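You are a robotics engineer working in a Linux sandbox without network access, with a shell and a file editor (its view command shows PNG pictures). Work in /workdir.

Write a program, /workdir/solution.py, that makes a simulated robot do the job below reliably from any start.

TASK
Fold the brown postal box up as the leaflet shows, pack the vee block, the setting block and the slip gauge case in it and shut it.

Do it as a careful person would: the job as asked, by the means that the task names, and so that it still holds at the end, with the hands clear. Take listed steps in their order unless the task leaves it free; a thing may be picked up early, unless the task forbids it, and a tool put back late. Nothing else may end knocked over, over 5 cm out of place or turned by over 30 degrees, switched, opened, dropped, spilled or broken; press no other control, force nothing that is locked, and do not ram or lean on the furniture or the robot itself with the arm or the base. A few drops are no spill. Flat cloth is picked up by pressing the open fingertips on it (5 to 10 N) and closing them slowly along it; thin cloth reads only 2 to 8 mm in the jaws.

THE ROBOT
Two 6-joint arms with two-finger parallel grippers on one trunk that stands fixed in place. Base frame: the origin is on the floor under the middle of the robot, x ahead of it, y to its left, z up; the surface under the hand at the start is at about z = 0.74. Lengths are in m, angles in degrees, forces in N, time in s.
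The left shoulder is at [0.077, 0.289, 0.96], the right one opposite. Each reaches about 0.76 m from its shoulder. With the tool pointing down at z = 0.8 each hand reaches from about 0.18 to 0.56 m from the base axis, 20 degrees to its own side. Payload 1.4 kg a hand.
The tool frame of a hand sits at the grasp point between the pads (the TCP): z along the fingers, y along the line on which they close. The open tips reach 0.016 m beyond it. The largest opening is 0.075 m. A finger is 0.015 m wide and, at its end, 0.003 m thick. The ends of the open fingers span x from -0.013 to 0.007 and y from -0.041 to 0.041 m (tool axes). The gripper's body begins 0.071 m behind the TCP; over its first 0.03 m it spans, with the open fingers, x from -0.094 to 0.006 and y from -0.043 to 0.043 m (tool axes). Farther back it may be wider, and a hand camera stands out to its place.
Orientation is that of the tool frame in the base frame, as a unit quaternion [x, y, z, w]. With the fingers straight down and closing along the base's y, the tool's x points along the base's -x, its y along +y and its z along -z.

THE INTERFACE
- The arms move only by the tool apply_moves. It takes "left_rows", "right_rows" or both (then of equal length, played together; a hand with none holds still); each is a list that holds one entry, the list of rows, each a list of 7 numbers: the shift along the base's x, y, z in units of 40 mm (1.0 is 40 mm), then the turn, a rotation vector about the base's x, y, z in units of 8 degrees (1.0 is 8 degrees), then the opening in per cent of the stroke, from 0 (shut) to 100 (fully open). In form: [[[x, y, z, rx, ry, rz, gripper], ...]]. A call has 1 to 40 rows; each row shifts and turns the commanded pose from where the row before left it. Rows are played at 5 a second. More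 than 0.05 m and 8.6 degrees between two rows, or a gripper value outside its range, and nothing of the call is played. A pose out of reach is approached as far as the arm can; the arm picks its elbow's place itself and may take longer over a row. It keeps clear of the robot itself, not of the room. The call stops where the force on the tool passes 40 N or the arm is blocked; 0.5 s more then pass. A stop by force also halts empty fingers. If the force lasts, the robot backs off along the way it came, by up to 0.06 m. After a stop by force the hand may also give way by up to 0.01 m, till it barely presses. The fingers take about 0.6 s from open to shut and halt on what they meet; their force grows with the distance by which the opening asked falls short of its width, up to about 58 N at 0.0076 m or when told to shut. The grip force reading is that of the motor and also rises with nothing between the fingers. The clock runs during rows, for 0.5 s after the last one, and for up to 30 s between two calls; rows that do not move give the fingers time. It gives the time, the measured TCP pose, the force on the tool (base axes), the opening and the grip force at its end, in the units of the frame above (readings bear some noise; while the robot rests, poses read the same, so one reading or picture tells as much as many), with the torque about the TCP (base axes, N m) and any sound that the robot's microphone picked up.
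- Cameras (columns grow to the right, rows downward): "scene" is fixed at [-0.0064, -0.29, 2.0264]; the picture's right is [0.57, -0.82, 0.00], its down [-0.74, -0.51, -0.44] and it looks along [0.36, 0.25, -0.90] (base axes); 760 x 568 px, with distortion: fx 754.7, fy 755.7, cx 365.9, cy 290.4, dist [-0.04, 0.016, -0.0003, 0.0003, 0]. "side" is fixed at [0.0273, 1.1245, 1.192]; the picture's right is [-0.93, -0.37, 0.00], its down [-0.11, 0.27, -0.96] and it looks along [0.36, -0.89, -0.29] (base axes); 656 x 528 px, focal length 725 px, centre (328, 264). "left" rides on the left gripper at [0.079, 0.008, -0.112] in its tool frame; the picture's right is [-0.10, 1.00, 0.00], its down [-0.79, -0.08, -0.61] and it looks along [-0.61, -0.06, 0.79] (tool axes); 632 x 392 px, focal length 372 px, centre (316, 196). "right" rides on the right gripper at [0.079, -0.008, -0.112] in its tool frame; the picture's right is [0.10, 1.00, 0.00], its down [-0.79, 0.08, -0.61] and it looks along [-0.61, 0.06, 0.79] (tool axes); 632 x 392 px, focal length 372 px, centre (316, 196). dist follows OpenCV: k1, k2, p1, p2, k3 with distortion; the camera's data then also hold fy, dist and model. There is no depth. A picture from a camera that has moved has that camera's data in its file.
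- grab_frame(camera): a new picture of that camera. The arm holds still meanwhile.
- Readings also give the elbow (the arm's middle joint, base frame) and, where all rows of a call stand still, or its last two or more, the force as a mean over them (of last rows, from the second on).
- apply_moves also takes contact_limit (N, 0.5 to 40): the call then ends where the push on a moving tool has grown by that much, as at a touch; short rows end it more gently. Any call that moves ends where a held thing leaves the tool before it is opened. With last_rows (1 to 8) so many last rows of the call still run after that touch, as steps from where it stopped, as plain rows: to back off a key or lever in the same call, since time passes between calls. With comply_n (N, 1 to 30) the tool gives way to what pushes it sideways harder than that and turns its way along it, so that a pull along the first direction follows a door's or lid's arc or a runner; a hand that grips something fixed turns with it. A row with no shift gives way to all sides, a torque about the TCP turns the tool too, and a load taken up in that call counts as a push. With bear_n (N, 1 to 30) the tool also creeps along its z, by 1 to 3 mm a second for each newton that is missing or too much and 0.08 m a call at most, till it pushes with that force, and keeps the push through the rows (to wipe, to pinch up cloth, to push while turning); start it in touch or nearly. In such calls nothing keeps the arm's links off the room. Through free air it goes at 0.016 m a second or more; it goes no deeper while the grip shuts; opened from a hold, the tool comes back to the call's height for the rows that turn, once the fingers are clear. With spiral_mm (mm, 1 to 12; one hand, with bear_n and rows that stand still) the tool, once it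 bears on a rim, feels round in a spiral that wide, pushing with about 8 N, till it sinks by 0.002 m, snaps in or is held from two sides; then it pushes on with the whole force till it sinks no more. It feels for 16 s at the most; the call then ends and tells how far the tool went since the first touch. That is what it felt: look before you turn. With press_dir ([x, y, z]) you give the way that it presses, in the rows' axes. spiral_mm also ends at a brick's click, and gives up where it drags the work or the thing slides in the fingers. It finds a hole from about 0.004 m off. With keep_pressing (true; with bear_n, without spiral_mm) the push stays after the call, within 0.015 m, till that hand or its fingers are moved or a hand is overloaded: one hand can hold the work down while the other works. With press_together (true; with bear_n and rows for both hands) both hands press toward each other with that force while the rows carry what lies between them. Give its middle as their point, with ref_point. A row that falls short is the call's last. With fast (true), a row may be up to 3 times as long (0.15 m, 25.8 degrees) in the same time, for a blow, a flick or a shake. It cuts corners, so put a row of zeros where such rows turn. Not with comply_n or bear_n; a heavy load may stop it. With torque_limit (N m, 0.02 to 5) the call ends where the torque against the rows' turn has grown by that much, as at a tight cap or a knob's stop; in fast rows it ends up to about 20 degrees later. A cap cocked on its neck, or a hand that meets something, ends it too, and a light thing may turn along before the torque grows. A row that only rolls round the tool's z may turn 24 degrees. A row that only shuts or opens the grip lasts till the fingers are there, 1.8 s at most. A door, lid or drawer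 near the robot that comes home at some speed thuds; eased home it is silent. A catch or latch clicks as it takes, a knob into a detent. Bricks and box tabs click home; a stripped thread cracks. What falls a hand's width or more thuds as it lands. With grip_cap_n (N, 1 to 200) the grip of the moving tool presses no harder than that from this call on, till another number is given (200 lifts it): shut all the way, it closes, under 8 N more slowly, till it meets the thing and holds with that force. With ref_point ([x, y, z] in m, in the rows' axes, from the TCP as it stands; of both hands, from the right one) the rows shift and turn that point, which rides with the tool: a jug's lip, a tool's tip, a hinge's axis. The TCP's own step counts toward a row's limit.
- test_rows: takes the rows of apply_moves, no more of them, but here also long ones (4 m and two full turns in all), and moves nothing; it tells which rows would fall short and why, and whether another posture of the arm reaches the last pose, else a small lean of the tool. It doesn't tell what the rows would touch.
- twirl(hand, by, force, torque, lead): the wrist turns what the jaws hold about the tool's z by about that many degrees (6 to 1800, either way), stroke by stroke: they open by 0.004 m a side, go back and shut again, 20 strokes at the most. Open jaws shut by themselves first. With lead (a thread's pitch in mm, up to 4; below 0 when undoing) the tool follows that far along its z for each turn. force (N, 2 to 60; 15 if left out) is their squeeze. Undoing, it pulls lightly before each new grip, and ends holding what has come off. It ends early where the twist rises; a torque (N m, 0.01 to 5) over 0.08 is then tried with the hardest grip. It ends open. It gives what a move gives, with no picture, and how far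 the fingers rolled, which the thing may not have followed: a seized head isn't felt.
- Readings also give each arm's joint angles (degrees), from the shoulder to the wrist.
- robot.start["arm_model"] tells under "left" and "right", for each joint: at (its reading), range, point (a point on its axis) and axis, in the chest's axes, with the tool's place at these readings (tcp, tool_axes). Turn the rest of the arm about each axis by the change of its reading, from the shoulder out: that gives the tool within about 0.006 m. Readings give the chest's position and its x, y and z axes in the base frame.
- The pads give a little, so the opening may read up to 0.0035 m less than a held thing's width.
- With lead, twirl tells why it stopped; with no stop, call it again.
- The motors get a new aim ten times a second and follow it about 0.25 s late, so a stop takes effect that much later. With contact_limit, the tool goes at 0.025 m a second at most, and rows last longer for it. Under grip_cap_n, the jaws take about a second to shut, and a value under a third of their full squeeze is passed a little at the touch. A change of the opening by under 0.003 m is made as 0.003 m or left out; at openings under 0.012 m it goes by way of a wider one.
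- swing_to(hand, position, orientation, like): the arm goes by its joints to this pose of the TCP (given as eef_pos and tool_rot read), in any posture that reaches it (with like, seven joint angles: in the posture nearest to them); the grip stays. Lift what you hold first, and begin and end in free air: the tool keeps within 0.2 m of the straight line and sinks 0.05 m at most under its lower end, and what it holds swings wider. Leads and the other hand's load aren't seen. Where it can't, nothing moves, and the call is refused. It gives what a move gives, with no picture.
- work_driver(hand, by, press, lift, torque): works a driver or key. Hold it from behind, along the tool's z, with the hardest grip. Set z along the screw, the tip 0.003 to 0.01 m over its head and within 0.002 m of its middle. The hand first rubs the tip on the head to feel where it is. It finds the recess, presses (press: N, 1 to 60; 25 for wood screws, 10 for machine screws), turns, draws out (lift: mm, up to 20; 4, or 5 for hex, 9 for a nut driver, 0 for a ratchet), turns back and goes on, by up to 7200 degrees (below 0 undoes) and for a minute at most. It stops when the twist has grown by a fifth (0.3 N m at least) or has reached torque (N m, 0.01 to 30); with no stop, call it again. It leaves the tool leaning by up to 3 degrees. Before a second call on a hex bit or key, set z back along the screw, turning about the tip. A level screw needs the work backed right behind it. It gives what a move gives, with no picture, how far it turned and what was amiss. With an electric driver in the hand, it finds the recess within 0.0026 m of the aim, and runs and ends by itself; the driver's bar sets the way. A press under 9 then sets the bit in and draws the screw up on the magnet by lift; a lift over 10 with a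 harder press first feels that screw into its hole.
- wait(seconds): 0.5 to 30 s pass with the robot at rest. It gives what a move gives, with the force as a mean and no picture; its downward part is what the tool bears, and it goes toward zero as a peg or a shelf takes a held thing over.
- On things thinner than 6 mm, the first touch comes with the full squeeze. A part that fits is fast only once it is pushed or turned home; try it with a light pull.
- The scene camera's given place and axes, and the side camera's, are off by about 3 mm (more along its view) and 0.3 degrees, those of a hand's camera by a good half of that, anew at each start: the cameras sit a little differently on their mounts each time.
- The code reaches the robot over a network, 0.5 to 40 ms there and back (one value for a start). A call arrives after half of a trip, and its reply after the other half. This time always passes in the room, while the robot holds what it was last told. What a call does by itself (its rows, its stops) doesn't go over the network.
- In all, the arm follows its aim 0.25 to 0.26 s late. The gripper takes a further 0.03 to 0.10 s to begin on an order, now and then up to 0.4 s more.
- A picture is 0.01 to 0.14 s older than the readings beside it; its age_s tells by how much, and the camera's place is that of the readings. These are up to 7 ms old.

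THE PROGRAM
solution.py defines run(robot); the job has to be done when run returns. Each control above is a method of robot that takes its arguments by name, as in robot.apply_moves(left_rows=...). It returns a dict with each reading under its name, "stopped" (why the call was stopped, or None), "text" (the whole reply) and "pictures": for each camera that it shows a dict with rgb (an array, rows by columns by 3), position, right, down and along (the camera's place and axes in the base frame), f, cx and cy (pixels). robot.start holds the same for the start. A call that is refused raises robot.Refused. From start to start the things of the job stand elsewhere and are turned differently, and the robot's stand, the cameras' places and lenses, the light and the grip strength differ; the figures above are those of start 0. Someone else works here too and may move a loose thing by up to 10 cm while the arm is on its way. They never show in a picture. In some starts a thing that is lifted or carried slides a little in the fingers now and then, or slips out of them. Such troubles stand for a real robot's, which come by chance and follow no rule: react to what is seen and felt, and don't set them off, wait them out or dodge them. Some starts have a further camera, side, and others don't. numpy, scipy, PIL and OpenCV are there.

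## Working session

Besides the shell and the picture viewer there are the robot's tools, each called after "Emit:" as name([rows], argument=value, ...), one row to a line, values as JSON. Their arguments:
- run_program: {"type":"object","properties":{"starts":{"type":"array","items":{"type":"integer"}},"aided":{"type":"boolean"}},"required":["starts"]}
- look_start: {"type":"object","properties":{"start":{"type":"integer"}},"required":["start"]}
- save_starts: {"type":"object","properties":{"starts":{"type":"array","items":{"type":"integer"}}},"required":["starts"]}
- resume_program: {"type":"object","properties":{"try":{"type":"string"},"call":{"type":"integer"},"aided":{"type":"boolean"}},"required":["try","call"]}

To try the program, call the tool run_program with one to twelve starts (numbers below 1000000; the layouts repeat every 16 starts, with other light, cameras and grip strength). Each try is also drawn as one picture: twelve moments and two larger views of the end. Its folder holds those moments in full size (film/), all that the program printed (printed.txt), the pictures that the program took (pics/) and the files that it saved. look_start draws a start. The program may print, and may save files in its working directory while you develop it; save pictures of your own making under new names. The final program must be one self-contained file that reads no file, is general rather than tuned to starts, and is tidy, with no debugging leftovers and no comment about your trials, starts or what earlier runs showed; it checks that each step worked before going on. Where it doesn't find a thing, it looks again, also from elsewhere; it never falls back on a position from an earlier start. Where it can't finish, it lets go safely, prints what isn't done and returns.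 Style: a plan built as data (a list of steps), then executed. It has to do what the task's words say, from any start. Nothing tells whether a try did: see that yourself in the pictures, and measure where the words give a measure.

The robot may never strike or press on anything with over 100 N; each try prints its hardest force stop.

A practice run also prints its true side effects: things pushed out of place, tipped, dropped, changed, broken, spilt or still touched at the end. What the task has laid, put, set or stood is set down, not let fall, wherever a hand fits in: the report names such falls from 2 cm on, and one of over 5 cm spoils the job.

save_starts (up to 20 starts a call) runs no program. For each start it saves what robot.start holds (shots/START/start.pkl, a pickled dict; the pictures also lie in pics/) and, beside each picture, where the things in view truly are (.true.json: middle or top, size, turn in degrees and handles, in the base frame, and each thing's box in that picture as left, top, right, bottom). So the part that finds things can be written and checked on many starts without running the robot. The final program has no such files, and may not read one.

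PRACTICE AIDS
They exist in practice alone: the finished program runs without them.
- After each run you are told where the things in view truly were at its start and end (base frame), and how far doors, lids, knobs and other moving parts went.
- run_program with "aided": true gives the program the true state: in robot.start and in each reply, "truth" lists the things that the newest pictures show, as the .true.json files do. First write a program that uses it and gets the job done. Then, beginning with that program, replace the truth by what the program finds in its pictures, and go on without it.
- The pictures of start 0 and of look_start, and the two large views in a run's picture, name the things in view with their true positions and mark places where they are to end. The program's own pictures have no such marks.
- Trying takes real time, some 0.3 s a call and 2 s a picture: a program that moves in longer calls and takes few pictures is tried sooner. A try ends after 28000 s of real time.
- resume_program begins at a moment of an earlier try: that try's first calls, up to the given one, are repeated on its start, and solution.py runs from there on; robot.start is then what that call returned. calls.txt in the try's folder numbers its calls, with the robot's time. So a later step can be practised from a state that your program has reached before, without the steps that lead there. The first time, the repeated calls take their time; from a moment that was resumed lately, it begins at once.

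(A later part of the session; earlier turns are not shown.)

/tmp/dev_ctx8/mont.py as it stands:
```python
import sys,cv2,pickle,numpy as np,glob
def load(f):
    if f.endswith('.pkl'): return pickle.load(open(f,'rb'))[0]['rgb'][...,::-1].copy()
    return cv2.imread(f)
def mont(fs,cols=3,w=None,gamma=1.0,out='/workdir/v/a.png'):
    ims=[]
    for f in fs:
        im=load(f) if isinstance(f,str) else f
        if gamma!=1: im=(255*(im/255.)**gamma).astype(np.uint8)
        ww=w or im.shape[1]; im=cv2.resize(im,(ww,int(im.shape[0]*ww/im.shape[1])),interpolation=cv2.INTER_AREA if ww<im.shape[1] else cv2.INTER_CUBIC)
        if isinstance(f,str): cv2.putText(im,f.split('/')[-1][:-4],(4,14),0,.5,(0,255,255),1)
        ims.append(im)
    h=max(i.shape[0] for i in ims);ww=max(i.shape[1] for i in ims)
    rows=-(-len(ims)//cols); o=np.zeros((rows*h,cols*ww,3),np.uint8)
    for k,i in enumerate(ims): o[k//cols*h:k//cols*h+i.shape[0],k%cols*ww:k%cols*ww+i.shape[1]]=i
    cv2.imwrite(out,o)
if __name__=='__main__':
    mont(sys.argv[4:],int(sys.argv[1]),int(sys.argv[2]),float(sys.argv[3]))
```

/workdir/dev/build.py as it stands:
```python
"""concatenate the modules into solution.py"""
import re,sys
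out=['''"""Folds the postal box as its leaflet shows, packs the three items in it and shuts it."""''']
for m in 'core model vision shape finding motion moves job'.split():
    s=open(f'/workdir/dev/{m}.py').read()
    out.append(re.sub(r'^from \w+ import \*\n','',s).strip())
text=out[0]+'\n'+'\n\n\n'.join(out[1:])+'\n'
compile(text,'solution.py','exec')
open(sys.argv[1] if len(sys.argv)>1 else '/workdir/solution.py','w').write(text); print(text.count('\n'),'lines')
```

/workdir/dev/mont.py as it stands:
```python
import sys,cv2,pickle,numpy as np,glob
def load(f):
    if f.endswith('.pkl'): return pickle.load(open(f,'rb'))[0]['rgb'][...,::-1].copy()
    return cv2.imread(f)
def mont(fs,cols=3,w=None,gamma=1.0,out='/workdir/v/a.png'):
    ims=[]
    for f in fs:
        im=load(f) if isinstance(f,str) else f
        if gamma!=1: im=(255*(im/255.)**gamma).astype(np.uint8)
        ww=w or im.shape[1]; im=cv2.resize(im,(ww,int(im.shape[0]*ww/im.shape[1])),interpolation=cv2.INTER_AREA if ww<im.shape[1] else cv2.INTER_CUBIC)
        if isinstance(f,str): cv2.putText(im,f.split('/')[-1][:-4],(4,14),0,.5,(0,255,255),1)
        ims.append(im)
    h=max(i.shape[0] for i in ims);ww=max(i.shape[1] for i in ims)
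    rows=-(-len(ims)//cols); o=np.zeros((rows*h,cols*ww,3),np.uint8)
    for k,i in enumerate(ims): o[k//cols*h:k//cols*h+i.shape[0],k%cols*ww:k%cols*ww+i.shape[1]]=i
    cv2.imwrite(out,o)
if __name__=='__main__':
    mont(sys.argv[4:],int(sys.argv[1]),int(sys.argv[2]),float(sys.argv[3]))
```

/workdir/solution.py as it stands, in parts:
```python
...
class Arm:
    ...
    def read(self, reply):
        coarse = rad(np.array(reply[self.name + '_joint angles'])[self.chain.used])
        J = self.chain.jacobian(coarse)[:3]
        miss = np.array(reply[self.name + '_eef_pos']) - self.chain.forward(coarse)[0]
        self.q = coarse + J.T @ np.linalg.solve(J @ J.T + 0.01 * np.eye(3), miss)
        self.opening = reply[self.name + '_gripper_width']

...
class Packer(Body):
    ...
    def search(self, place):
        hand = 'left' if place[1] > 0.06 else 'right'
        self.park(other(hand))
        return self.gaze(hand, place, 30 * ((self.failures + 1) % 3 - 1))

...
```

```bash
cd /workdir
python3 dev/build.py && cmp solution.py dev/old/run177/solution.py && echo same; sed -n 1,32p solution.py; grep -n "#\|print(\|open(\|truth\|pickle\|import " solution.py | cut -c1-170; python3 - <<'E'
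import ast,re,collections
s=open('/workdir/solution.py').read(); t=ast.parse(s); W=collections.Counter(re.findall(r'[A-Za-z_]\w*',s))
names={n.name for n in ast.walk(t) if isinstance(n,(ast.FunctionDef,ast.ClassDef))}|{n.id for n in ast.walk(t) if isinstance(n,ast.Name) and isinstance(n.ctx,ast.Store)}|{n.attr for n in ast.walk(t) if isinstance(n,ast.Attribute) and isinstance(n.ctx,ast.Store)}|{(a.asname or a.name) for n in ast.walk(t) if isinstance(n,(ast.Import,ast.ImportFrom)) for a in n.names}
print('used once:',sorted(n for n in names if W[n]<2))
print([l for l in s.split('\n') if re.search(r'trial|earlier run|debug|TODO|start \d',l)])
E
```

```text
2345 lines
same
"""Folds the postal box as its leaflet shows, packs the three items in it and shuts it."""
import math
import re
from collections import Counter
from contextlib import suppress
from functools import lru_cache, partial
from itertools import product
from typing import Callable, NamedTuple

import cv2
import numpy as np
from scipy.ndimage import map_coordinates
from scipy.sparse.csgraph import dijkstra
from scipy.spatial.distance import cdist
from scipy.spatial.transform import Rotation

HANDS = ('left', 'right')
CAMERAS = ('scene', *HANDS)
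TABLE_Z = 0.74
CARD = 0.003
TIP = 0.016
STROKE = 0.075
UP = np.array([0.0, 0.0, 1.0])
DOWN = np.diag([-1.0, 1.0, -1.0])
rad, deg = np.radians, np.degrees


def spin(vector):
    angle = math.hypot(*vector) + 1e-12
    K = cross_matrix(vector) / angle
    return np.eye(3) + math.sin(angle) * K + (1 - math.cos(angle)) * K @ K

2:import math
3:import re
4:from collections import Counter
5:from contextlib import suppress
6:from functools import lru_cache, partial
7:from itertools import product
8:from typing import Callable, NamedTuple
10:import cv2
11:import numpy as np
12:from scipy.ndimage import map_coordinates
13:from scipy.sparse.csgraph import dijkstra
14:from scipy.spatial.distance import cdist
15:from scipy.spatial.transform import Rotation
198:# The blank in mm, as it lies flat: u runs across it, v towards the lid. name: (parent, crease, outline)
454:# The outline of a finger as its camera sees it, in mm: tool x, distance out from its pad, tool z.
679:# Balls that stand for the hand, in mm: tool x, y, z and radius. A finger's y is counted out from its pad.
981:# Where each hand waits, with its camera on the middle of the table.
2324:        print(f'{step.what}: {trouble}')
2345:        print('not done:', step.what)
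used once: ['__call__', 'run']
[]
```

Emit:
run_program(starts=[1008,2017,3026,4035,5044,6053,7062,8071])

```text
start 1008: the program ran to its end; ended at 275 s after 139 calls; force stops 0; side effects: none; picture: runs/180_start1008/film.png
truly, at the start (base frame, m): brown postal box middle [0.37, 0.101, 0.741], turned 39.0 degrees; vee block middle [0.513, -0.14, 0.752], turned -109.0 degrees; brown postal box inside top [0.369, 0.102, 0.743], turned 39.0 degrees; setting block middle [0.63, -0.214, 0.75], turned -19.0 degrees; slip gauge case middle [0.442, -0.224, 0.751], turned 87.0 degrees; brown postal box left side middle [0.292, 0.038, 0.741], turned to 0.0 degrees (shut 90.0, open 0.0); brown postal box left back ear middle [0.236, 0.108, 0.741], turned to 0.0 degrees (shut 90.0, open 0.0); brown postal box left front ear middle [0.349, -0.034, 0.741], turned to 0.0 degrees (shut 90.0, open 0.0); brown postal box back wall middle [0.314, 0.171, 0.741], turned to -0.0 degrees (shut 90.0, open 0.0); brown postal box front wall middle [0.427, 0.03, 0.741], turned to -0.0 degrees (shut 90.0, open 0.0); brown postal box left lid wing middle [0.188, 0.183, 0.741], turned to 0.0 degrees (shut 90.0, open 0.0); brown postal box wall top middle [0.441, 0.012, 0.741], turned to 0.0 degrees (shut 90.0, open 0.0); brown postal box inner wall middle [0.455, -0.005, 0.741], turned to 0.0 degrees (shut 90.0, open 0.0); brown postal box lid middle [0.26, 0.238, 0.741], turned to 0.0 degrees (shut 90.0, open 0.0); brown postal box right side middle [0.449, 0.163, 0.741], turned to 0.0 degrees (shut 90.0, open 0.0); brown postal box right back ear middle [0.393, 0.233, 0.741], turned to 0.0 degrees (shut 90.0, open 0.0)
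truly, at the end (base frame, m): brown postal box middle [0.373, 0.1, 0.742], turned 39.0 degrees; vee block middle [0.513, -0.14, 0.752], turned -109.0 degrees; brown postal box inside top [0.372, 0.102, 0.743], turned 39.0 degrees; setting block middle [0.63, -0.214, 0.75], turned -19.0 degrees; slip gauge case middle [0.442, -0.224, 0.751], turned 87.0 degrees; brown postal box right lid wing middle [0.332, 0.297, 0.742], turned to -0.0 degrees (shut 90.0, open 0.0); brown postal box lid flap middle [0.212, 0.301, 0.742], turned to -0.0 degrees (shut 90.0, open 0.0); brown postal box lid middle [0.263, 0.238, 0.742], turned to 0.0 degrees (shut 90.0, open 0.0); brown postal box right back ear middle [0.395, 0.233, 0.742], turned to -0.0 degrees (shut 90.0, open 0.0); brown postal box back wall middle [0.316, 0.171, 0.742], turned to -0.0 degrees (shut 90.0, open 0.0); brown postal box left lid wing middle [0.19, 0.183, 0.742], turned to -0.0 degrees (shut 90.0, open 0.0); brown postal box right side middle [0.451, 0.163, 0.742], turned to -0.0 degrees (shut 90.0, open 0.0); brown postal box left front ear middle [0.351, -0.034, 0.742], turned to 0.2 degrees (shut 90.0, open 0.0); brown postal box left back ear middle [0.238, 0.108, 0.742], turned to 1.1 degrees (shut 90.0, open 0.0); box leaflet middle [0.679, 0.275, 0.873], turned -63.0 degrees; brown postal box left side middle [0.294, 0.037, 0.742], turned to -0.0 degrees (shut 90.0, open 0.0)
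truly, parts that move: brown postal box left side turns from 90 (shut) to 0 (open) degrees: 0 at the start, -0.1 to 0 on the way, -0 at the end; brown postal box left back ear turns from 90 (shut) to 0 (open) degrees: 0 at the start, 0 to 1.2 on the way, 1.1 at the end; brown postal box left front ear turns from 90 (shut) to 0 (open) degrees: 0 at the start, 0 to 0.3 on the way, 0.2 at the end; brown postal box back wall turns from 90 (shut) to 0 (open) degrees: -0 at the start, -0.1 to -0 on the way, -0 at the end; brown postal box front wall turns from 90 (shut) to 0 (open) degrees: -0 at the start, -0 to -0 on the way, 0 at the end; brown postal box left lid wing turns from 90 (shut) to 0 (open) degrees: 0 at the start, 0 to 0 on the way, -0 at the end; brown postal box wall top turns from 90 (shut) to 0 (open) degrees: 0 at the start, 0 to 0 on the way, -0 at the end; brown postal box inner wall turns from 90 (shut) to 0 (open) degrees: 0 at the start, 0 to 0 on the way, -0 at the end
not done: lift the back ear-
not done: haul the side- up
not done: fold the side- over
not done: crease the side-
not done: lift the front ear+
not done: haul the side+ up
not done: fold the side+ over
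not done: crease the side+
not done: turn the back ear- in
not done: turn the back ear+ in
not done: turn the front ear- in
not done: turn the front ear+ in
not done: bend the front up
not done: raise the front
not done: square the side- up
not done: square the side+ up
not done: bend its top over
not done: roll the inner wall over
not done: press its tabs home
not done: bring the vee block within reach
not done: bring the setting block within reach
not done: bring the slip gauge case within reach
not done: bend the back up
not done: raise the back and the lid
not done: turn the wing- in
not done: turn the wing+ in
not done: turn the flap in
not done: crease the wing-
not done: crease the wing+
not done: pack the vee block
not done: pack the setting block
not done: pack the slip gauge case
not done: shut the lid

start 2017: the program ran to its end; ended at 1164 s after 514 calls; force stops 0; side effects: none; picture: runs/180_start2017/film.png
truly, at the start (base frame, m): brown postal box middle [0.343, 0.082, 0.741], turned 138.0 degrees; vee block middle [0.474, 0.008, 0.752], turned 50.0 degrees; brown postal box inside top [0.342, 0.08, 0.743], turned 138.0 degrees; setting block middle [0.447, -0.17, 0.75], turned 129.0 degrees; slip gauge case middle [0.571, -0.044, 0.751], turned 41.0 degrees; brown postal box left lid wing middle [0.291, -0.112, 0.741], turned to 0.0 degrees (shut 90.0, open 0.0); brown postal box right side middle [0.268, 0.149, 0.741], turned to 0.0 degrees (shut 90.0, open 0.0); brown postal box right front ear middle [0.329, 0.217, 0.741], turned to 0.0 degrees (shut 90.0, open 0.0); brown postal box front wall middle [0.403, 0.149, 0.741], turned to -0.0 degrees (shut 90.0, open 0.0); brown postal box right back ear middle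 [0.208, 0.082, 0.741], turned to 0.0 degrees (shut 90.0, open 0.0); brown postal box back wall middle [0.282, 0.014, 0.741], turned to -0.0 degrees (shut 90.0, open 0.0); brown postal box lid flap middle [0.171, -0.11, 0.741], turned to -0.0 degrees (shut 90.0, open 0.0); brown postal box left back ear middle [0.358, -0.052, 0.741], turned to 0.0 degrees (shut 90.0, open 0.0); brown postal box lid middle [0.225, -0.05, 0.741], turned to -0.0 degrees (shut 90.0, open 0.0); brown postal box wall top middle [0.418, 0.166, 0.741], turned to 0.0 degrees (shut 90.0, open 0.0); brown postal box inner wall middle [0.433, 0.182, 0.741], turned to 0.0 degrees (shut 90.0, open 0.0)
truly, at the end (base frame, m): brown postal box middle [0.399, 0.07, 0.741], turned -13.0 degrees; vee block middle [0.427, 0.036, 0.755], turned 80.0 degrees; brown postal box inside top [0.399, 0.071, 0.743], turned -13.0 degrees; setting block middle [0.365, 0.052, 0.753], turned 168.0 degrees; slip gauge case middle [0.406, 0.103, 0.754], turned -12.0 degrees; brown postal box left back ear middle [0.356, 0.149, 0.759], turned to 89.4 degrees (shut 90.0, open 0.0); box leaflet middle [0.606, 0.417, 0.873], turned -43.0 degrees; brown postal box back wall middle [0.415, 0.14, 0.761], turned to 86.9 degrees (shut 90.0, open 0.0); brown postal box left lid wing middle [0.325, 0.092, 0.762], turned to 92.3 degrees (shut 90.0, open 0.0); brown postal box left side middle [0.32, 0.088, 0.761], turned to 92.0 degrees (shut 90.0, open 0.0); brown postal box wall top middle [0.383, 0.003, 0.779], turned to 90.9 degrees (shut 90.0, open 0.0); brown postal box right back ear middle [0.472, 0.123, 0.76], turned to 89.3 degrees (shut 90.0, open 0.0); brown postal box lid middle [0.4, 0.076, 0.776], turned to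 95.9 degrees (shut 90.0, open 0.0); brown postal box front wall middle [0.383, -0.001, 0.761], turned to 89.2 degrees (shut 90.0, open 0.0); brown postal box left front ear middle [0.328, 0.016, 0.759], turned to 89.5 degrees (shut 90.0, open 0.0); brown postal box inner wall middle [0.384, 0.006, 0.761], turned to 88.0 degrees (shut 90.0, open 0.0)
truly, parts that move: brown postal box left lid wing turns from 90 (shut) to 0 (open) degrees: 0 at the start, 0 to 143.8 on the way, 92.3 at the end; brown postal box right side turns from 90 (shut) to 0 (open) degrees: 0 at the start, 0 to 153.2 on the way, 91 at the end; brown postal box right front ear turns from 90 (shut) to 0 (open) degrees: 0 at the start, -53.9 to 90 on the way, 89.5 at the end; brown postal box front wall turns from 90 (shut) to 0 (open) degrees: -0 at the start, -0 to 90.7 on the way, 89.2 at the end; brown postal box right back ear turns from 90 (shut) to 0 (open) degrees: 0 at the start, -54 to 89.3 on the way, 89.3 at the end; brown postal box back wall turns from 90 (shut) to 0 (open) degrees: -0 at the start, -0.2 to 90.7 on the way, 86.9 at the end; brown postal box lid flap turns from 90 (shut) to 0 (open) degrees: -0 at the start, -1.4 to 110.6 on the way, 83.4 at the end; brown postal box left back ear turns from 90 (shut) to 0 (open) degrees: 0 at the start, -39.9 to 89.4 on the way, 89.4 at the end

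start 3026: the program ran to its end; ended at 1158 s after 539 calls; force stops 0; side effects: none; picture: runs/180_start3026/film.png
truly, at the start (base frame, m): brown postal box middle [0.536, 0.079, 0.741], turned 134.0 degrees; vee block middle [0.641, -0.194, 0.752], turned 4.0 degrees; brown postal box inside top [0.535, 0.078, 0.743], turned 134.0 degrees; setting block middle [0.576, -0.113, 0.75], turned 121.0 degrees; slip gauge case middle [0.718, -0.002, 0.751], turned 96.0 degrees; brown postal box right back ear middle [0.402, 0.088, 0.741], turned to 0.0 degrees (shut 90.0, open 0.0); brown postal box right lid wing middle [0.345, 0.019, 0.741], turned to 0.0 degrees (shut 90.0, open 0.0); brown postal box right side middle [0.466, 0.151, 0.741], turned to 0.0 degrees (shut 90.0, open 0.0); brown postal box lid middle [0.41, -0.044, 0.741], turned to -0.0 degrees (shut 90.0, open 0.0); brown postal box back wall middle [0.471, 0.016, 0.741], turned to -0.0 degrees (shut 90.0, open 0.0); brown postal box lid flap middle [0.352, -0.101, 0.741], turned to -0.0 degrees (shut 90.0, open 0.0); brown postal box right front ear middle [0.532, 0.215, 0.741], turned to -0.0 degrees (shut 90.0, open 0.0); brown postal box left lid wing middle [0.472, -0.111, 0.741], turned to 0.0 degrees (shut 90.0, open 0.0); brown postal box left back ear middle [0.542, -0.056, 0.741], turned to 0.0 degrees (shut 90.0, open 0.0); brown postal box front wall middle [0.601, 0.142, 0.741], turned to -0.0 degrees (shut 90.0, open 0.0); brown postal box wall top middle [0.617, 0.158, 0.741], turned to -0.0 degrees (shut 90.0, open 0.0)
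truly, at the end (base frame, m): brown postal box middle [0.439, 0.074, 0.741], turned -12.0 degrees; vee block middle [0.472, 0.044, 0.755], turned -15.0 degrees; brown postal box inside top [0.44, 0.075, 0.743], turned -12.0 degrees; setting block middle [0.405, 0.052, 0.753], turned 168.0 degrees; slip gauge case middle [0.45, 0.11, 0.754], turned -12.0 degrees; brown postal box left back ear middle [0.396, 0.153, 0.76], turned to 89.3 degrees (shut 90.0, open 0.0); brown postal box back wall middle [0.455, 0.145, 0.761], turned to 86.9 degrees (shut 90.0, open 0.0); brown postal box left lid wing middle [0.366, 0.095, 0.762], turned to 93.7 degrees (shut 90.0, open 0.0); brown postal box left side middle [0.36, 0.091, 0.761], turned to 91.7 degrees (shut 90.0, open 0.0); brown postal box wall top middle [0.425, 0.007, 0.779], turned to 92.4 degrees (shut 90.0, open 0.0); brown postal box lid middle [0.441, 0.081, 0.776], turned to 95.9 degrees (shut 90.0, open 0.0); brown postal box left front ear middle [0.369, 0.019, 0.76], turned to 89.5 degrees (shut 90.0, open 0.0); brown postal box right back ear middle [0.512, 0.128, 0.76], turned to 89.3 degrees (shut 90.0, open 0.0); brown postal box front wall middle [0.424, 0.003, 0.761], turned to 89.2 degrees (shut 90.0, open 0.0); brown postal box inner wall middle [0.425, 0.01, 0.76], turned to 86.6 degrees (shut 90.0, open 0.0); brown postal box lid flap middle [0.426, 0.015, 0.758], turned to 83.4 degrees (shut 90.0, open 0.0)
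truly, parts that move: brown postal box right back ear turns from 90 (shut) to 0 (open) degrees: 0 at the start, -35.4 to 89.3 on the way, 89.3 at the end; brown postal box right lid wing turns from 90 (shut) to 0 (open) degrees: 0 at the start, 0 to 145.5 on the way, 94.4 at the end; brown postal box right side turns from 90 (shut) to 0 (open) degrees: 0 at the start, 0 to 149.4 on the way, 90.9 at the end; brown postal box lid turns from 90 (shut) to 0 (open) degrees: -0 at the start, -1 to 95.9 on the way, 95.9 at the end; brown postal box back wall turns from 90 (shut) to 0 (open) degrees: -0 at the start, -0.2 to 90.7 on the way, 86.9 at the end; brown postal box lid flap turns from 90 (shut) to 0 (open) degrees: -0 at the start, -1.4 to 106.5 on the way, 83.4 at the end; brown postal box right front ear turns from 90 (shut) to 0 (open) degrees: -0 at the start, -31.3 to 93 on the way, 89.5 at the end; brown postal box left lid wing turns from 90 (shut) to 0 (open) degrees: 0 at the start, -0.1 to 143.7 on the way, 93.7 at the end
pack the setting block: the setting block is not in the fingers

start 4035: the program ran to its end; ended at 182 s after 110 calls; force stops 1, the hardest at 40 N; side effects: none; picture: runs/180_start4035/film.png
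truly, at the start (base frame, m): brown postal box middle [0.397, 0.093, 0.741], turned -73.0 degrees; vee block middle [0.354, -0.113, 0.752], turned 177.0 degrees; brown postal box inside top [0.398, 0.093, 0.743], turned -73.0 degrees; setting block middle [0.438, -0.135, 0.75], turned -26.0 degrees; slip gauge case middle [0.566, -0.158, 0.751], turned -71.0 degrees; brown postal box front wall middle [0.31, 0.066, 0.741], turned to -0.0 degrees (shut 90.0, open 0.0); brown postal box left front ear middle [0.28, 0.162, 0.741], turned to -0.0 degrees (shut 90.0, open 0.0); brown postal box wall top middle [0.288, 0.06, 0.741], turned to -0.0 degrees (shut 90.0, open 0.0); brown postal box inner wall middle [0.267, 0.054, 0.741], turned to -0.0 degrees (shut 90.0, open 0.0); brown postal box left side middle [0.368, 0.189, 0.741], turned to 0.0 degrees (shut 90.0, open 0.0); brown postal box right front ear middle [0.338, -0.03, 0.741], turned to 0.0 degrees (shut 90.0, open 0.0); brown postal box right side middle [0.426, -0.004, 0.741], turned to 0.0 degrees (shut 90.0, open 0.0); brown postal box back wall middle [0.484, 0.119, 0.741], turned to -0.0 degrees (shut 90.0, open 0.0); brown postal box left back ear middle [0.454, 0.215, 0.741], turned to 0.0 degrees (shut 90.0, open 0.0); brown postal box right back ear middle [0.512, 0.022, 0.741], turned to 0.0 degrees (shut 90.0, open 0.0); brown postal box lid middle [0.566, 0.143, 0.741], turned to -0.0 degrees (shut 90.0, open 0.0)
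truly, at the end (base frame, m): brown postal box middle [0.436, 0.126, 0.742], turned -32.0 degrees; vee block middle [0.354, -0.113, 0.752], turned 177.0 degrees; brown postal box inside top [0.437, 0.128, 0.743], turned -32.0 degrees; setting block middle [0.438, -0.135, 0.75], turned -26.0 degrees; slip gauge case middle [0.566, -0.158, 0.751], turned -71.0 degrees; brown postal box left back ear middle [0.408, 0.247, 0.761], turned to 21.1 degrees (shut 90.0, open 0.0); brown postal box left lid wing middle [0.452, 0.326, 0.742], turned to -0.0 degrees (shut 90.0, open 0.0); brown postal box left side middle [0.356, 0.175, 0.757], turned to 51.6 degrees (shut 90.0, open 0.0); brown postal box lid middle [0.528, 0.276, 0.742], turned to 0.1 degrees (shut 90.0, open 0.0); brown postal box back wall middle [0.483, 0.203, 0.742], turned to -0.2 degrees (shut 90.0, open 0.0); brown postal box lid flap middle [0.571, 0.345, 0.742], turned to -0.0 degrees (shut 90.0, open 0.0); brown postal box left front ear middle [0.308, 0.097, 0.756], turned to -0.1 degrees (shut 90.0, open 0.0); brown postal box inner wall middle [0.365, 0.011, 0.742], turned to -0.0 degrees (shut 90.0, open 0.0); brown postal box right lid wing middle [0.607, 0.23, 0.742], turned to 0.0 degrees (shut 90.0, open 0.0); brown postal box wall top middle [0.376, 0.03, 0.742], turned to 0.2 degrees (shut 90.0, open 0.0); brown postal box front wall middle [0.388, 0.049, 0.742], turned to 0.5 degrees (shut 90.0, open 0.0)
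truly, parts that move: brown postal box front wall turns from 90 (shut) to 0 (open) degrees: -0 at the start, -0.1 to 0.6 on the way, 0.5 at the end; brown postal box left front ear turns from 90 (shut) to 0 (open) degrees: -0 at the start, -0.1 to -0 on the way, -0.1 at the end; brown postal box wall top turns from 90 (shut) to 0 (open) degrees: -0 at the start, -0 to 0.4 on the way, 0.2 at the end; brown postal box inner wall turns from 90 (shut) to 0 (open) degrees: -0 at the start, -0 to -0 on the way, -0 at the end; brown postal box left side turns from 90 (shut) to 0 (open) degrees: 0 at the start, 0 to 71.1 on the way, 51.6 at the end; brown postal box right front ear turns from 90 (shut) to 0 (open) degrees: 0 at the start, 0 to 0.2 on the way, 0.2 at the end; brown postal box right side turns from 90 (shut) to 0 (open) degrees: 0 at the start, 0 to 0.1 on the way, 0.1 at the end; brown postal box back wall turns from 90 (shut) to 0 (open) degrees: -0 at the start, -0.2 to -0 on the way, -0.2 at the end
lift the back ear-: stopped in row 7 (right hand): the force on the tool passed its limit at 40 N (the readings are from after the stop); the commanded pose is now the measured one
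haul the side- up: the hands have no room
haul the side- up: the hands have no room
haul the side- up: the hands have no room
haul the side- up: the hands have no room
haul the side- up: the hands have no room
haul the side- up: the hands have no room
haul the side- up: the hands have no room
not done: haul the side- up
not done: fold the side- over
not done: crease the side-
not done: lift the front ear+
not done: haul the side+ up
not done: fold the side+ over
not done: crease the side+
not done: turn the back ear- in
not done: turn the back ear+ in
not done: turn the front ear- in
not done: turn the front ear+ in
not done: bend the front up
not done: raise the front
not done: square the side- up
not done: square the side+ up
not done: bend its top over
not done: roll the inner wall over
not done: press its tabs home
not done: bring the vee block within reach
not done: bring the setting block within reach
not done: bring the slip gauge case within reach
not done: bend the back up
not done: raise the back and the lid
not done: turn the wing- in
not done: turn the wing+ in
not done: turn the flap in
not done: crease the wing-
not done: crease the wing+
not done: pack the vee block
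not done: pack the setting block
not done: pack the slip gauge case
not done: shut the lid

start 5044: the program ran to its end; ended at 1063 s after 464 calls; force stops 0; side effects: none; picture: runs/180_start5044/film.png
truly, at the start (base frame, m): brown postal box middle [0.377, 0.148, 0.741], turned -55.0 degrees; vee block middle [0.652, -0.135, 0.752], turned -51.0 degrees; brown postal box inside top [0.378, 0.149, 0.743], turned -55.0 degrees; setting block middle [0.594, -0.062, 0.75], turned -152.0 degrees; slip gauge case middle [0.717, -0.023, 0.751], turned 67.0 degrees; brown postal box left side middle [0.319, 0.23, 0.741], turned to 0.0 degrees (shut 90.0, open 0.0); brown postal box right front ear middle [0.36, 0.013, 0.741], turned to 0.0 degrees (shut 90.0, open 0.0); brown postal box left back ear middle [0.393, 0.282, 0.741], turned to 0.0 degrees (shut 90.0, open 0.0); brown postal box left front ear middle [0.244, 0.177, 0.741], turned to 0.0 degrees (shut 90.0, open 0.0); brown postal box back wall middle [0.451, 0.2, 0.741], turned to -0.0 degrees (shut 90.0, open 0.0); brown postal box front wall middle [0.303, 0.096, 0.741], turned to -0.0 degrees (shut 90.0, open 0.0); brown postal box wall top middle [0.284, 0.083, 0.741], turned to 0.0 degrees (shut 90.0, open 0.0); brown postal box inner wall middle [0.266, 0.07, 0.741], turned to 0.0 degrees (shut 90.0, open 0.0); brown postal box right side middle [0.435, 0.066, 0.741], turned to 0.0 degrees (shut 90.0, open 0.0); brown postal box left lid wing middle [0.471, 0.325, 0.741], turned to 0.0 degrees (shut 90.0, open 0.0); brown postal box lid middle [0.521, 0.25, 0.741], turned to 0.0 degrees (shut 90.0, open 0.0)
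truly, at the end (base frame, m): brown postal box middle [0.399, 0.147, 0.741], turned -11.0 degrees; vee block middle [0.431, 0.115, 0.755], turned -102.0 degrees; brown postal box inside top [0.399, 0.149, 0.743], turned -11.0 degrees; setting block middle [0.359, 0.128, 0.753], turned 165.0 degrees; slip gauge case middle [0.403, 0.188, 0.754], turned -11.0 degrees; brown postal box left back ear middle [0.354, 0.226, 0.759], turned to 89.3 degrees (shut 90.0, open 0.0); brown postal box back wall middle [0.413, 0.219, 0.761], turned to 86.7 degrees (shut 90.0, open 0.0); brown postal box left lid wing middle [0.325, 0.166, 0.765], turned to 93.0 degrees (shut 90.0, open 0.0); brown postal box left side middle [0.32, 0.162, 0.761], turned to 91.9 degrees (shut 90.0, open 0.0); brown postal box lid middle [0.4, 0.154, 0.779], turned to 93.7 degrees (shut 90.0, open 0.0); brown postal box right back ear middle [0.47, 0.203, 0.76], turned to 89.3 degrees (shut 90.0, open 0.0); brown postal box right lid wing middle [0.474, 0.138, 0.765], turned to 95.2 degrees (shut 90.0, open 0.0); brown postal box left front ear middle [0.33, 0.091, 0.759], turned to 89.5 degrees (shut 90.0, open 0.0); brown postal box wall top middle [0.386, 0.08, 0.779], turned to 91.1 degrees (shut 90.0, open 0.0); brown postal box right side middle [0.479, 0.132, 0.761], turned to 91.2 degrees (shut 90.0, open 0.0); brown postal box lid flap middle [0.388, 0.088, 0.764], turned to 85.5 degrees (shut 90.0, open 0.0)
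truly, parts that move: brown postal box left side turns from 90 (shut) to 0 (open) degrees: 0 at the start, 0 to 149 on the way, 91.9 at the end; brown postal box right front ear turns from 90 (shut) to 0 (open) degrees: 0 at the start, -38.2 to 93.2 on the way, 89.5 at the end; brown postal box left back ear turns from 90 (shut) to 0 (open) degrees: 0 at the start, -29.6 to 89.3 on the way, 89.3 at the end; brown postal box left front ear turns from 90 (shut) to 0 (open) degrees: 0 at the start, -35 to 93.1 on the way, 89.5 at the end; brown postal box back wall turns from 90 (shut) to 0 (open) degrees: -0 at the start, -0.1 to 90.7 on the way, 86.7 at the end; brown postal box front wall turns from 90 (shut) to 0 (open) degrees: -0 at the start, -0 to 90.8 on the way, 89.2 at the end; brown postal box wall top turns from 90 (shut) to 0 (open) degrees: 0 at the start, 0 to 98 on the way, 91.1 at the end; brown postal box inner wall turns from 90 (shut) to 0 (open) degrees: 0 at the start, 0 to 111.6 on the way, 87.8 at the end

start 6053: the program ran to its end; ended at 1212 s after 555 calls; force stops 1, the hardest at 40 N; side effects: none; picture: runs/180_start6053/film.png
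truly, at the start (base frame, m): brown postal box middle [0.327, 0.159, 0.741], turned 156.0 degrees; vee block middle [0.552, 0.074, 0.752], turned 115.0 degrees; brown postal box inside top [0.326, 0.157, 0.743], turned 156.0 degrees; setting block middle [0.387, -0.158, 0.75], turned -143.0 degrees; slip gauge case middle [0.68, 0.029, 0.751], turned -40.0 degrees; brown postal box wall top middle [0.373, 0.262, 0.741], turned to -0.0 degrees (shut 90.0, open 0.0); brown postal box front wall middle [0.364, 0.242, 0.741], turned to -0.0 degrees (shut 90.0, open 0.0); brown postal box inner wall middle [0.382, 0.283, 0.741], turned to 0.0 degrees (shut 90.0, open 0.0); brown postal box left lid wing middle [0.338, -0.041, 0.741], turned to 0.0 degrees (shut 90.0, open 0.0); brown postal box right front ear middle [0.272, 0.284, 0.741], turned to 0.0 degrees (shut 90.0, open 0.0); brown postal box lid flap middle [0.223, -0.076, 0.741], turned to 0.0 degrees (shut 90.0, open 0.0); brown postal box lid middle [0.255, -0.002, 0.741], turned to -0.0 degrees (shut 90.0, open 0.0); brown postal box left front ear middle [0.456, 0.202, 0.741], turned to -0.0 degrees (shut 90.0, open 0.0); brown postal box left back ear middle [0.382, 0.036, 0.741], turned to 0.0 degrees (shut 90.0, open 0.0); brown postal box right side middle [0.235, 0.2, 0.741], turned to 0.0 degrees (shut 90.0, open 0.0); brown postal box left side middle [0.419, 0.118, 0.741], turned to 0.0 degrees (shut 90.0, open 0.0)
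truly, at the end (base frame, m): brown postal box middle [0.401, 0.052, 0.741], turned -13.0 degrees; vee block middle [0.432, 0.021, 0.755], turned 80.0 degrees; brown postal box inside top [0.401, 0.054, 0.743], turned -13.0 degrees; setting block middle [0.359, 0.035, 0.753], turned 167.0 degrees; slip gauge case middle [0.404, 0.091, 0.754], turned -11.0 degrees; box leaflet middle [0.566, 0.438, 0.873], turned -69.0 degrees; brown postal box left back ear middle [0.359, 0.132, 0.76], turned to 89.4 degrees (shut 90.0, open 0.0); brown postal box back wall middle [0.417, 0.123, 0.761], turned to 86.9 degrees (shut 90.0, open 0.0); brown postal box wall top middle [0.385, -0.015, 0.779], turned to 92.2 degrees (shut 90.0, open 0.0); brown postal box front wall middle [0.384, -0.018, 0.761], turned to 89.2 degrees (shut 90.0, open 0.0); brown postal box left front ear middle [0.329, -0.002, 0.76], turned to 89.5 degrees (shut 90.0, open 0.0); brown postal box inner wall middle [0.386, -0.011, 0.76], turned to 86.7 degrees (shut 90.0, open 0.0); brown postal box left lid wing middle [0.327, 0.075, 0.762], turned to 89.8 degrees (shut 90.0, open 0.0); brown postal box lid flap middle [0.387, -0.007, 0.758], turned to 83.3 degrees (shut 90.0, open 0.0); brown postal box right front ear middle [0.441, -0.028, 0.76], turned to 89.5 degrees (shut 90.0, open 0.0); brown postal box left side middle [0.322, 0.07, 0.761], turned to 91.8 degrees (shut 90.0, open 0.0)
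truly, parts that move: brown postal box wall top turns from 90 (shut) to 0 (open) degrees: -0 at the start, -0 to 98.1 on the way, 92.2 at the end; brown postal box front wall turns from 90 (shut) to 0 (open) degrees: -0 at the start, -0 to 90.8 on the way, 89.2 at the end; brown postal box inner wall turns from 90 (shut) to 0 (open) degrees: 0 at the start, 0 to 112.8 on the way, 86.7 at the end; brown postal box left lid wing turns from 90 (shut) to 0 (open) degrees: 0 at the start, 0 to 130 on the way, 89.8 at the end; brown postal box right front ear turns from 90 (shut) to 0 (open) degrees: 0 at the start, -30.5 to 93.2 on the way, 89.5 at the end; brown postal box lid flap turns from 90 (shut) to 0 (open) degrees: 0 at the start, -1.4 to 121.1 on the way, 83.3 at the end; brown postal box lid turns from 90 (shut) to 0 (open) degrees: -0 at the start, -0.6 to 95.9 on the way, 95.9 at the end; brown postal box left front ear turns from 90 (shut) to 0 (open) degrees: -0 at the start, -36.4 to 93 on the way, 89.5 at the end
roll the inner wall over: the right hand fell short
turn the wing- in: stopped in row 7 (right hand): the force on the tool passed its limit at 40 N (the readings are from after the stop); the commanded pose is now the measured one
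shut the lid: the box does not look as it should
shut the lid: the box has been moved

start 7062: the program ran to its end; ended at 1135 s after 510 calls; force stops 0; side effects: none; picture: runs/180_start7062/film.png
truly, at the start (base frame, m): brown postal box middle [0.359, 0.158, 0.741], turned -47.0 degrees; vee block middle [0.534, 0.017, 0.752], turned -32.0 degrees; brown postal box inside top [0.36, 0.159, 0.743], turned -47.0 degrees; setting block middle [0.544, -0.197, 0.75], turned 86.0 degrees; slip gauge case middle [0.636, 0.139, 0.751], turned 136.0 degrees; brown postal box left side middle [0.29, 0.232, 0.741], turned to 0.0 degrees (shut 90.0, open 0.0); brown postal box left back ear middle [0.357, 0.293, 0.741], turned to 0.0 degrees (shut 90.0, open 0.0); brown postal box back wall middle [0.425, 0.22, 0.741], turned to -0.0 degrees (shut 90.0, open 0.0); brown postal box left front ear middle [0.223, 0.169, 0.741], turned to 0.0 degrees (shut 90.0, open 0.0); brown postal box front wall middle [0.292, 0.096, 0.741], turned to -0.0 degrees (shut 90.0, open 0.0); brown postal box left lid wing middle [0.428, 0.346, 0.741], turned to 0.0 degrees (shut 90.0, open 0.0); brown postal box wall top middle [0.276, 0.081, 0.741], turned to 0.0 degrees (shut 90.0, open 0.0); brown postal box lid middle [0.488, 0.278, 0.741], turned to 0.0 degrees (shut 90.0, open 0.0); brown postal box inner wall middle [0.26, 0.066, 0.741], turned to 0.0 degrees (shut 90.0, open 0.0); brown postal box right side middle [0.427, 0.084, 0.741], turned to 0.0 degrees (shut 90.0, open 0.0); brown postal box right front ear middle [0.36, 0.022, 0.741], turned to 0.0 degrees (shut 90.0, open 0.0)
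truly, at the end (base frame, m): brown postal box middle [0.401, 0.088, 0.741], turned -13.0 degrees; vee block middle [0.428, 0.055, 0.755], turned -101.0 degrees; brown postal box inside top [0.401, 0.09, 0.743], turned -13.0 degrees; setting block middle [0.37, 0.079, 0.753], turned -11.0 degrees; slip gauge case middle [0.4, 0.131, 0.754], turned 167.0 degrees; brown postal box left back ear middle [0.359, 0.169, 0.76], turned to 89.3 degrees (shut 90.0, open 0.0); box leaflet middle [0.583, 0.497, 0.873], turned -49.0 degrees; brown postal box back wall middle [0.417, 0.159, 0.761], turned to 86.7 degrees (shut 90.0, open 0.0); brown postal box left lid wing middle [0.328, 0.111, 0.764], turned to 91.9 degrees (shut 90.0, open 0.0); brown postal box left side middle [0.322, 0.107, 0.761], turned to 91.6 degrees (shut 90.0, open 0.0); brown postal box lid middle [0.403, 0.095, 0.778], turned to 94.4 degrees (shut 90.0, open 0.0); brown postal box right back ear middle [0.474, 0.142, 0.76], turned to 89.3 degrees (shut 90.0, open 0.0); brown postal box wall top middle [0.385, 0.022, 0.779], turned to 91.1 degrees (shut 90.0, open 0.0); brown postal box front wall middle [0.385, 0.019, 0.761], turned to 89.2 degrees (shut 90.0, open 0.0); brown postal box left front ear middle [0.329, 0.035, 0.76], turned to 89.5 degrees (shut 90.0, open 0.0); brown postal box inner wall middle [0.386, 0.025, 0.761], turned to 87.8 degrees (shut 90.0, open 0.0)
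truly, parts that move: brown postal box left side turns from 90 (shut) to 0 (open) degrees: 0 at the start, 0 to 147.9 on the way, 91.6 at the end; brown postal box left back ear turns from 90 (shut) to 0 (open) degrees: 0 at the start, -26.9 to 89.3 on the way, 89.3 at the end; brown postal box back wall turns from 90 (shut) to 0 (open) degrees: -0 at the start, -0.1 to 90.7 on the way, 86.7 at the end; brown postal box left front ear turns from 90 (shut) to 0 (open) degrees: 0 at the start, -33.9 to 93 on the way, 89.5 at the end; brown postal box front wall turns from 90 (shut) to 0 (open) degrees: -0 at the start, -0.1 to 90.7 on the way, 89.2 at the end; brown postal box left lid wing turns from 90 (shut) to 0 (open) degrees: 0 at the start, 0 to 135.7 on the way, 91.9 at the end; brown postal box wall top turns from 90 (shut) to 0 (open) degrees: 0 at the start, 0 to 98 on the way, 91.1 at the end; brown postal box lid turns from 90 (shut) to 0 (open) degrees: 0 at the start, -0.8 to 94.4 on the way, 94.4 at the end

start 8071: the program ran to its end; ended at 1149 s after 514 calls; force stops 0; side effects: none; picture: runs/180_start8071/film.png
truly, at the start (base frame, m): brown postal box middle [0.376, 0.185, 0.741], turned -56.0 degrees; vee block middle [0.565, -0.147, 0.752], turned -65.0 degrees; brown postal box inside top [0.377, 0.186, 0.743], turned -56.0 degrees; setting block middle [0.505, -0.09, 0.75], turned 25.0 degrees; slip gauge case middle [0.554, 0.016, 0.751], turned 26.0 degrees; brown postal box left side middle [0.319, 0.268, 0.741], turned to 0.0 degrees (shut 90.0, open 0.0); brown postal box left front ear middle [0.244, 0.216, 0.741], turned to 0.0 degrees (shut 90.0, open 0.0); brown postal box front wall middle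 [0.301, 0.134, 0.741], turned to -0.0 degrees (shut 90.0, open 0.0); brown postal box wall top middle [0.282, 0.121, 0.741], turned to 0.0 degrees (shut 90.0, open 0.0); brown postal box left back ear middle [0.394, 0.318, 0.741], turned to 0.0 degrees (shut 90.0, open 0.0); brown postal box back wall middle [0.451, 0.236, 0.741], turned to -0.0 degrees (shut 90.0, open 0.0); brown postal box inner wall middle [0.264, 0.109, 0.741], turned to 0.0 degrees (shut 90.0, open 0.0); brown postal box right side middle [0.432, 0.102, 0.741], turned to 0.0 degrees (shut 90.0, open 0.0); brown postal box right front ear middle [0.356, 0.05, 0.741], turned to 0.0 degrees (shut 90.0, open 0.0); brown postal box right back ear middle [0.507, 0.152, 0.741], turned to 0.0 degrees (shut 90.0, open 0.0); brown postal box left lid wing middle [0.472, 0.361, 0.741], turned to 0.0 degrees (shut 90.0, open 0.0)
truly, at the end (base frame, m): brown postal box middle [0.399, 0.112, 0.741], turned -11.0 degrees; vee block middle [0.435, 0.08, 0.755], turned -100.0 degrees; brown postal box inside top [0.4, 0.114, 0.743], turned -11.0 degrees; setting block middle [0.365, 0.092, 0.753], turned -9.0 degrees; slip gauge case middle [0.407, 0.146, 0.754], turned -10.0 degrees; brown postal box left back ear middle [0.354, 0.191, 0.759], turned to 89.4 degrees (shut 90.0, open 0.0); brown postal box back wall middle [0.413, 0.184, 0.761], turned to 86.7 degrees (shut 90.0, open 0.0); brown postal box left lid wing middle [0.325, 0.131, 0.764], turned to 93.6 degrees (shut 90.0, open 0.0); brown postal box left side middle [0.32, 0.127, 0.761], turned to 92.0 degrees (shut 90.0, open 0.0); brown postal box lid middle [0.401, 0.119, 0.778], turned to 94.3 degrees (shut 90.0, open 0.0); brown postal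 box right back ear middle [0.47, 0.169, 0.76], turned to 89.3 degrees (shut 90.0, open 0.0); brown postal box right lid wing middle [0.476, 0.103, 0.764], turned to 91.2 degrees (shut 90.0, open 0.0); brown postal box left front ear middle [0.331, 0.056, 0.759], turned to 89.5 degrees (shut 90.0, open 0.0); brown postal box right side middle [0.479, 0.098, 0.761], turned to 91.5 degrees (shut 90.0, open 0.0); brown postal box wall top middle [0.387, 0.045, 0.779], turned to 90.4 degrees (shut 90.0, open 0.0); brown postal box lid flap middle [0.388, 0.053, 0.762], turned to 84.9 degrees (shut 90.0, open 0.0)
truly, parts that move: brown postal box left side turns from 90 (shut) to 0 (open) degrees: 0 at the start, 0 to 156 on the way, 92 at the end; brown postal box left front ear turns from 90 (shut) to 0 (open) degrees: 0 at the start, -63.1 to 90 on the way, 89.5 at the end; brown postal box front wall turns from 90 (shut) to 0 (open) degrees: -0 at the start, -0.1 to 90.7 on the way, 89.2 at the end; brown postal box wall top turns from 90 (shut) to 0 (open) degrees: 0 at the start, 0 to 98.4 on the way, 90.4 at the end; brown postal box left back ear turns from 90 (shut) to 0 (open) degrees: 0 at the start, -63.3 to 89.4 on the way, 89.4 at the end; brown postal box back wall turns from 90 (shut) to 0 (open) degrees: -0 at the start, -0.2 to 90.7 on the way, 86.7 at the end; brown postal box inner wall turns from 90 (shut) to 0 (open) degrees: 0 at the start, 0 to 111.9 on the way, 88.6 at the end; brown postal box right side turns from 90 (shut) to 0 (open) degrees: 0 at the start, 0 to 150.9 on the way, 91.5 at the end
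```

```bash
cd /workdir
python3 dev/mont.py 4 400 0.7 $(ls runs/180_start1008/pics/*.png | sed -n '16,27p'); ls runs/180_start1008/pics/*.png | xargs -n1 basename | sed 's/.png//' | tr '\n' ' '; sed -n '/^def lifts/,/^def crimps/p' dev/moves.py;  sed -n '/^def pins/,/^def [a-z_]*(/p' dev/moves.py
```

```text
000_left 000_right 000_scene 000_side 006_scene 007_left 008_right 010_left 013_left 015_left 019_right 021_right 024_right 026_scene 027_left 028_right 029_scene 034_left 046_scene 047_left 048_right 054_left 066_scene 067_left 068_right 074_left 084_scene 085_left 086_right 091_left 102_scene 103_left 104_right 109_left 118_scene 119_left 120_right 125_left 133_scene 134_left 135_right 140_left 149_scene 150_left 151_right 155_left 165_scene 166_left 167_right def lifts(ear, angles):
    length, place = 49 if 'front' in ear else 47.2, -4 * np.sign(HINGES[ear][0][0] * HINGES[ear][1][0])
    return flicks(ear, length, [place], (4.5, 2, 8), angles, [({ear: a}, length - inset, *push) for a, inset, *push in (
        (13, 0, 6.5), (26, 0, 5.5, 1), (42, 1, 4, 2.5), (60, 5, 2.4, 1.5), (80, 11, 1.7, 0), (112, 13, 1.4, 0))])


def wall(front, top, inner):
    return {'front': front, 'top': top, 'inner': inner}


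def raises(angles):
    return flicks('inner', 35.6, (-12, 0, 12), (16, 10), angles, [(wall(front, bend, bend), out, force) for front, bend, out, force in (
        (18, 6, 35.6, 5), (35, 10, 35.6, 4.5), (52, 10, 33, 3.5), (72, 10, 28, 3.5), (90, 10, 22, 3.5))])


def ajar(angle):
    """The back and the lid when the lid has come up that far from flat."""
    back = min(0.58 * angle, 90)
    return {'back': back, 'lid': angle - back}


def hoists(angles):
    return flicks('flap', 30.2, (-40, 0, 40), (20, 12), angles, [({'back': back, 'lid': lid}, out, force) for back, lid, out, force in (
        (16, 10, 30, 2), (26, 24, 26, 2), (36, 34, 20, 1.5), (50, 42, 15, 1.3), (70, 48, 12, 1.3))])


def hauls(ear, angles):
    """Stand a side up by its lifted ear, and turn the ear back so that it won't prop the side."""
    side = PANELS[ear][0]
    outward = np.sign(HINGES[ear][0][0] * HINGES[ear][1][0])
    first, (hinge, axis) = angles[side], HINGES[side]

    def way(start, end, camera, bend):
        def at(a, e, slant, torque=0.0, g=0, above=0, **how):
            key = pinch(ear, {ear: e, side: a}, 24, 5 * outward, -slant * outward, camera, g, above, **how)
            swing = np.cross(axis, key.tip - hinge)
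            return key._replace(tip=key.tip + 0.008 * key.R[:, 2], push=torque * swing / (swing @ swing))
        off = np.clip(angles[ear] - bend, -30, 30)
        wide, last = at(first, bend, start, 0, 36 + 0.8 * abs(off), 0.4 * off).but(back=3), at(65, -5, end, 0, 36, pause=1)
        return 0.08 * abs(start - 30) + 0.08 * abs(end - 60) + 0.1 * abs(bend - 65), [
            wide.but(back=45), wide, at(first, bend, start, 0, 24, pace=0.4), at(first, bend, start, pause=2, note='pinched'),
            at(first + 30, bend - 5, (2 * start + end) / 3, 0.16), at(first / 2 + 60, bend - 20, (start + 2 * end) / 3, 0.16),
            at(88, 10, end, 0.12), at(105, -50, end, 0.12, pause=3), at(65, -5, end), last, last.but(back=45)]
    return variants(way, start=(-10, 10, 30), end=(60, 75, 90, 105), camera=(-1, 1), bend=(60, 75))


def lifted(angles, by):
    """The creases when the lid has been pushed up by so many degrees."""
    back = min(angles['back'] + 0.58 * by, 90)
    return {**angles, 'back': back, 'lid': angles['back'] + angles['lid'] + by - back}


def lid_grasps(upper):
    """Slants and camera sides that keep the fingers' broad side off the lid."""
    if not upper:
        return list(product((-30, -15, 0, 15, 30), (-1, 1)))
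    return [(-upper * slant, upper) for slant in (30, 45, 60, 75, 90)] + [(-upper * slant, -upper) for slant in (25, 40, 55)]


def rolls(name, angles):
    """Pinch a wing or the flap of the raised lid and roll it in."""
    now, upper = angles['back'] + angles['lid'], np.sign(HINGES[name][1][1])

    def way(along, grasp, early, lifts, top):
        def at(by, a, g=0, **how):
            return pinch(name, {**lifted(angles, by), name: a}, 17, along, *grasp, g, squeeze=45, **how)
        (first, last), start, rest = lifts, angles[name] + early, 0.5 * top
        grip = at(first, start, pause=2, note='pinched')

        def behind(by, gap, opening, **how):
            tip, axes = on_panel(name, lifted(angles, by), 17, along, -gap - early / 5)
            return pose(tip, grip.R, opening, -np.sign(grip.R[:, 1] @ axes[:, 2]), **how)
        wide, free = behind(0, 15, 60), at(max(last, 20 - now) if last < 0 else 0.6 * last, rest, 30, pause=1)._replace(R=at(last, rest).R)
        return 0.1 * early + 0.2 * (140 - top) + 0.05 * abs(first - 15), [
            wide.but(back=45), wide, behind(first, 2, 40), behind(first, 2, 16, pace=0.3), grip,
            *[at(*both) for both in np.linspace((first, start), (last, top), 5)[1:-1]],
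            at(last, top, pause=4), at(last, (top + rest) / 2), at(last, rest), at(last, rest, 20), free, free.but(back=45)]
    if name == 'flap':
        return variants(way, along=(-30, 0, 30), grasp=lid_grasps(upper), early=(20, 35),
                        lifts=[(6, -34), (6, -17)], top=np.r_[131, 139] - 0.15 * now)
    return variants(way, along=[38 * upper], grasp=lid_grasps(upper), early=(15, 30, 45),
                    lifts=[(by, by) for by in (8, 20, 35)], top=(120, 140))


def presses(angles):
    """Press on the top of the front wall with the shut fingers."""
    def way(place, across, along, yaw):
        on = pose((place, -66.5, 43), Ry(along) @ Rx(across) @ Rz(yaw) @ DOWN, 0)
        return 0.5 * abs(across) + 0.2 * abs(along) + 0.05 * abs(place), [
            on.but(shift=45 * UP), on.but(shift=6 * UP, note='settle'), on, on.but(push=-7 * UP, pause=1, note='borne'),
            on.but(push=-27 * UP, pause=3), on, on.but(shift=45 * UP)]
    return variants(way, place=(-30, 0, 30), across=(-12, 0, 12), along=(-15, 0, 15), yaw=(90, 270))


def levels(angles):
    """Press the tray back down when the box has come to rest on its lid."""
    def way(lean, yaw):
        keys = [pose(1000 * put(bend('back', -share * angles['back']), on_blank((0, 25))) + 4 * UP, Rx(-lean) @ Rz(yaw) @ DOWN, 0, pace=0.4)
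                for share in (1.3, 0.8, 0.4, 0.1)]
        return 0.2 * abs(lean - 30), [keys[0].but(back=50), *keys, keys[-1].but(back=70)]
    return variants(way, lean=(20, 30, 40), yaw=range(0, 360, 45))


def crimps(ear, angles):
def pins(us, vs, best, force):
    """Press the blank onto the table with the shut fingers, near the line along which it will be pushed."""
    def way(spot, lean, yaw):
        down = pose((*spot, 3), spin(rad([*lean, 0])) @ Rz(yaw) @ DOWN, 0, push=-force * UP)
        return 0.2 * np.hypot(*lean) + 0.08 * math.dist(spot, best), [down.but(shift=50 * UP), down.but(shift=4 * UP), down]
    return variants(way, spot=product(us, vs), lean=product((-22, 0, 22), repeat=2), yaw=range(0, 360, 45))


def flicks(name, length, places, leans, now, stages):
```

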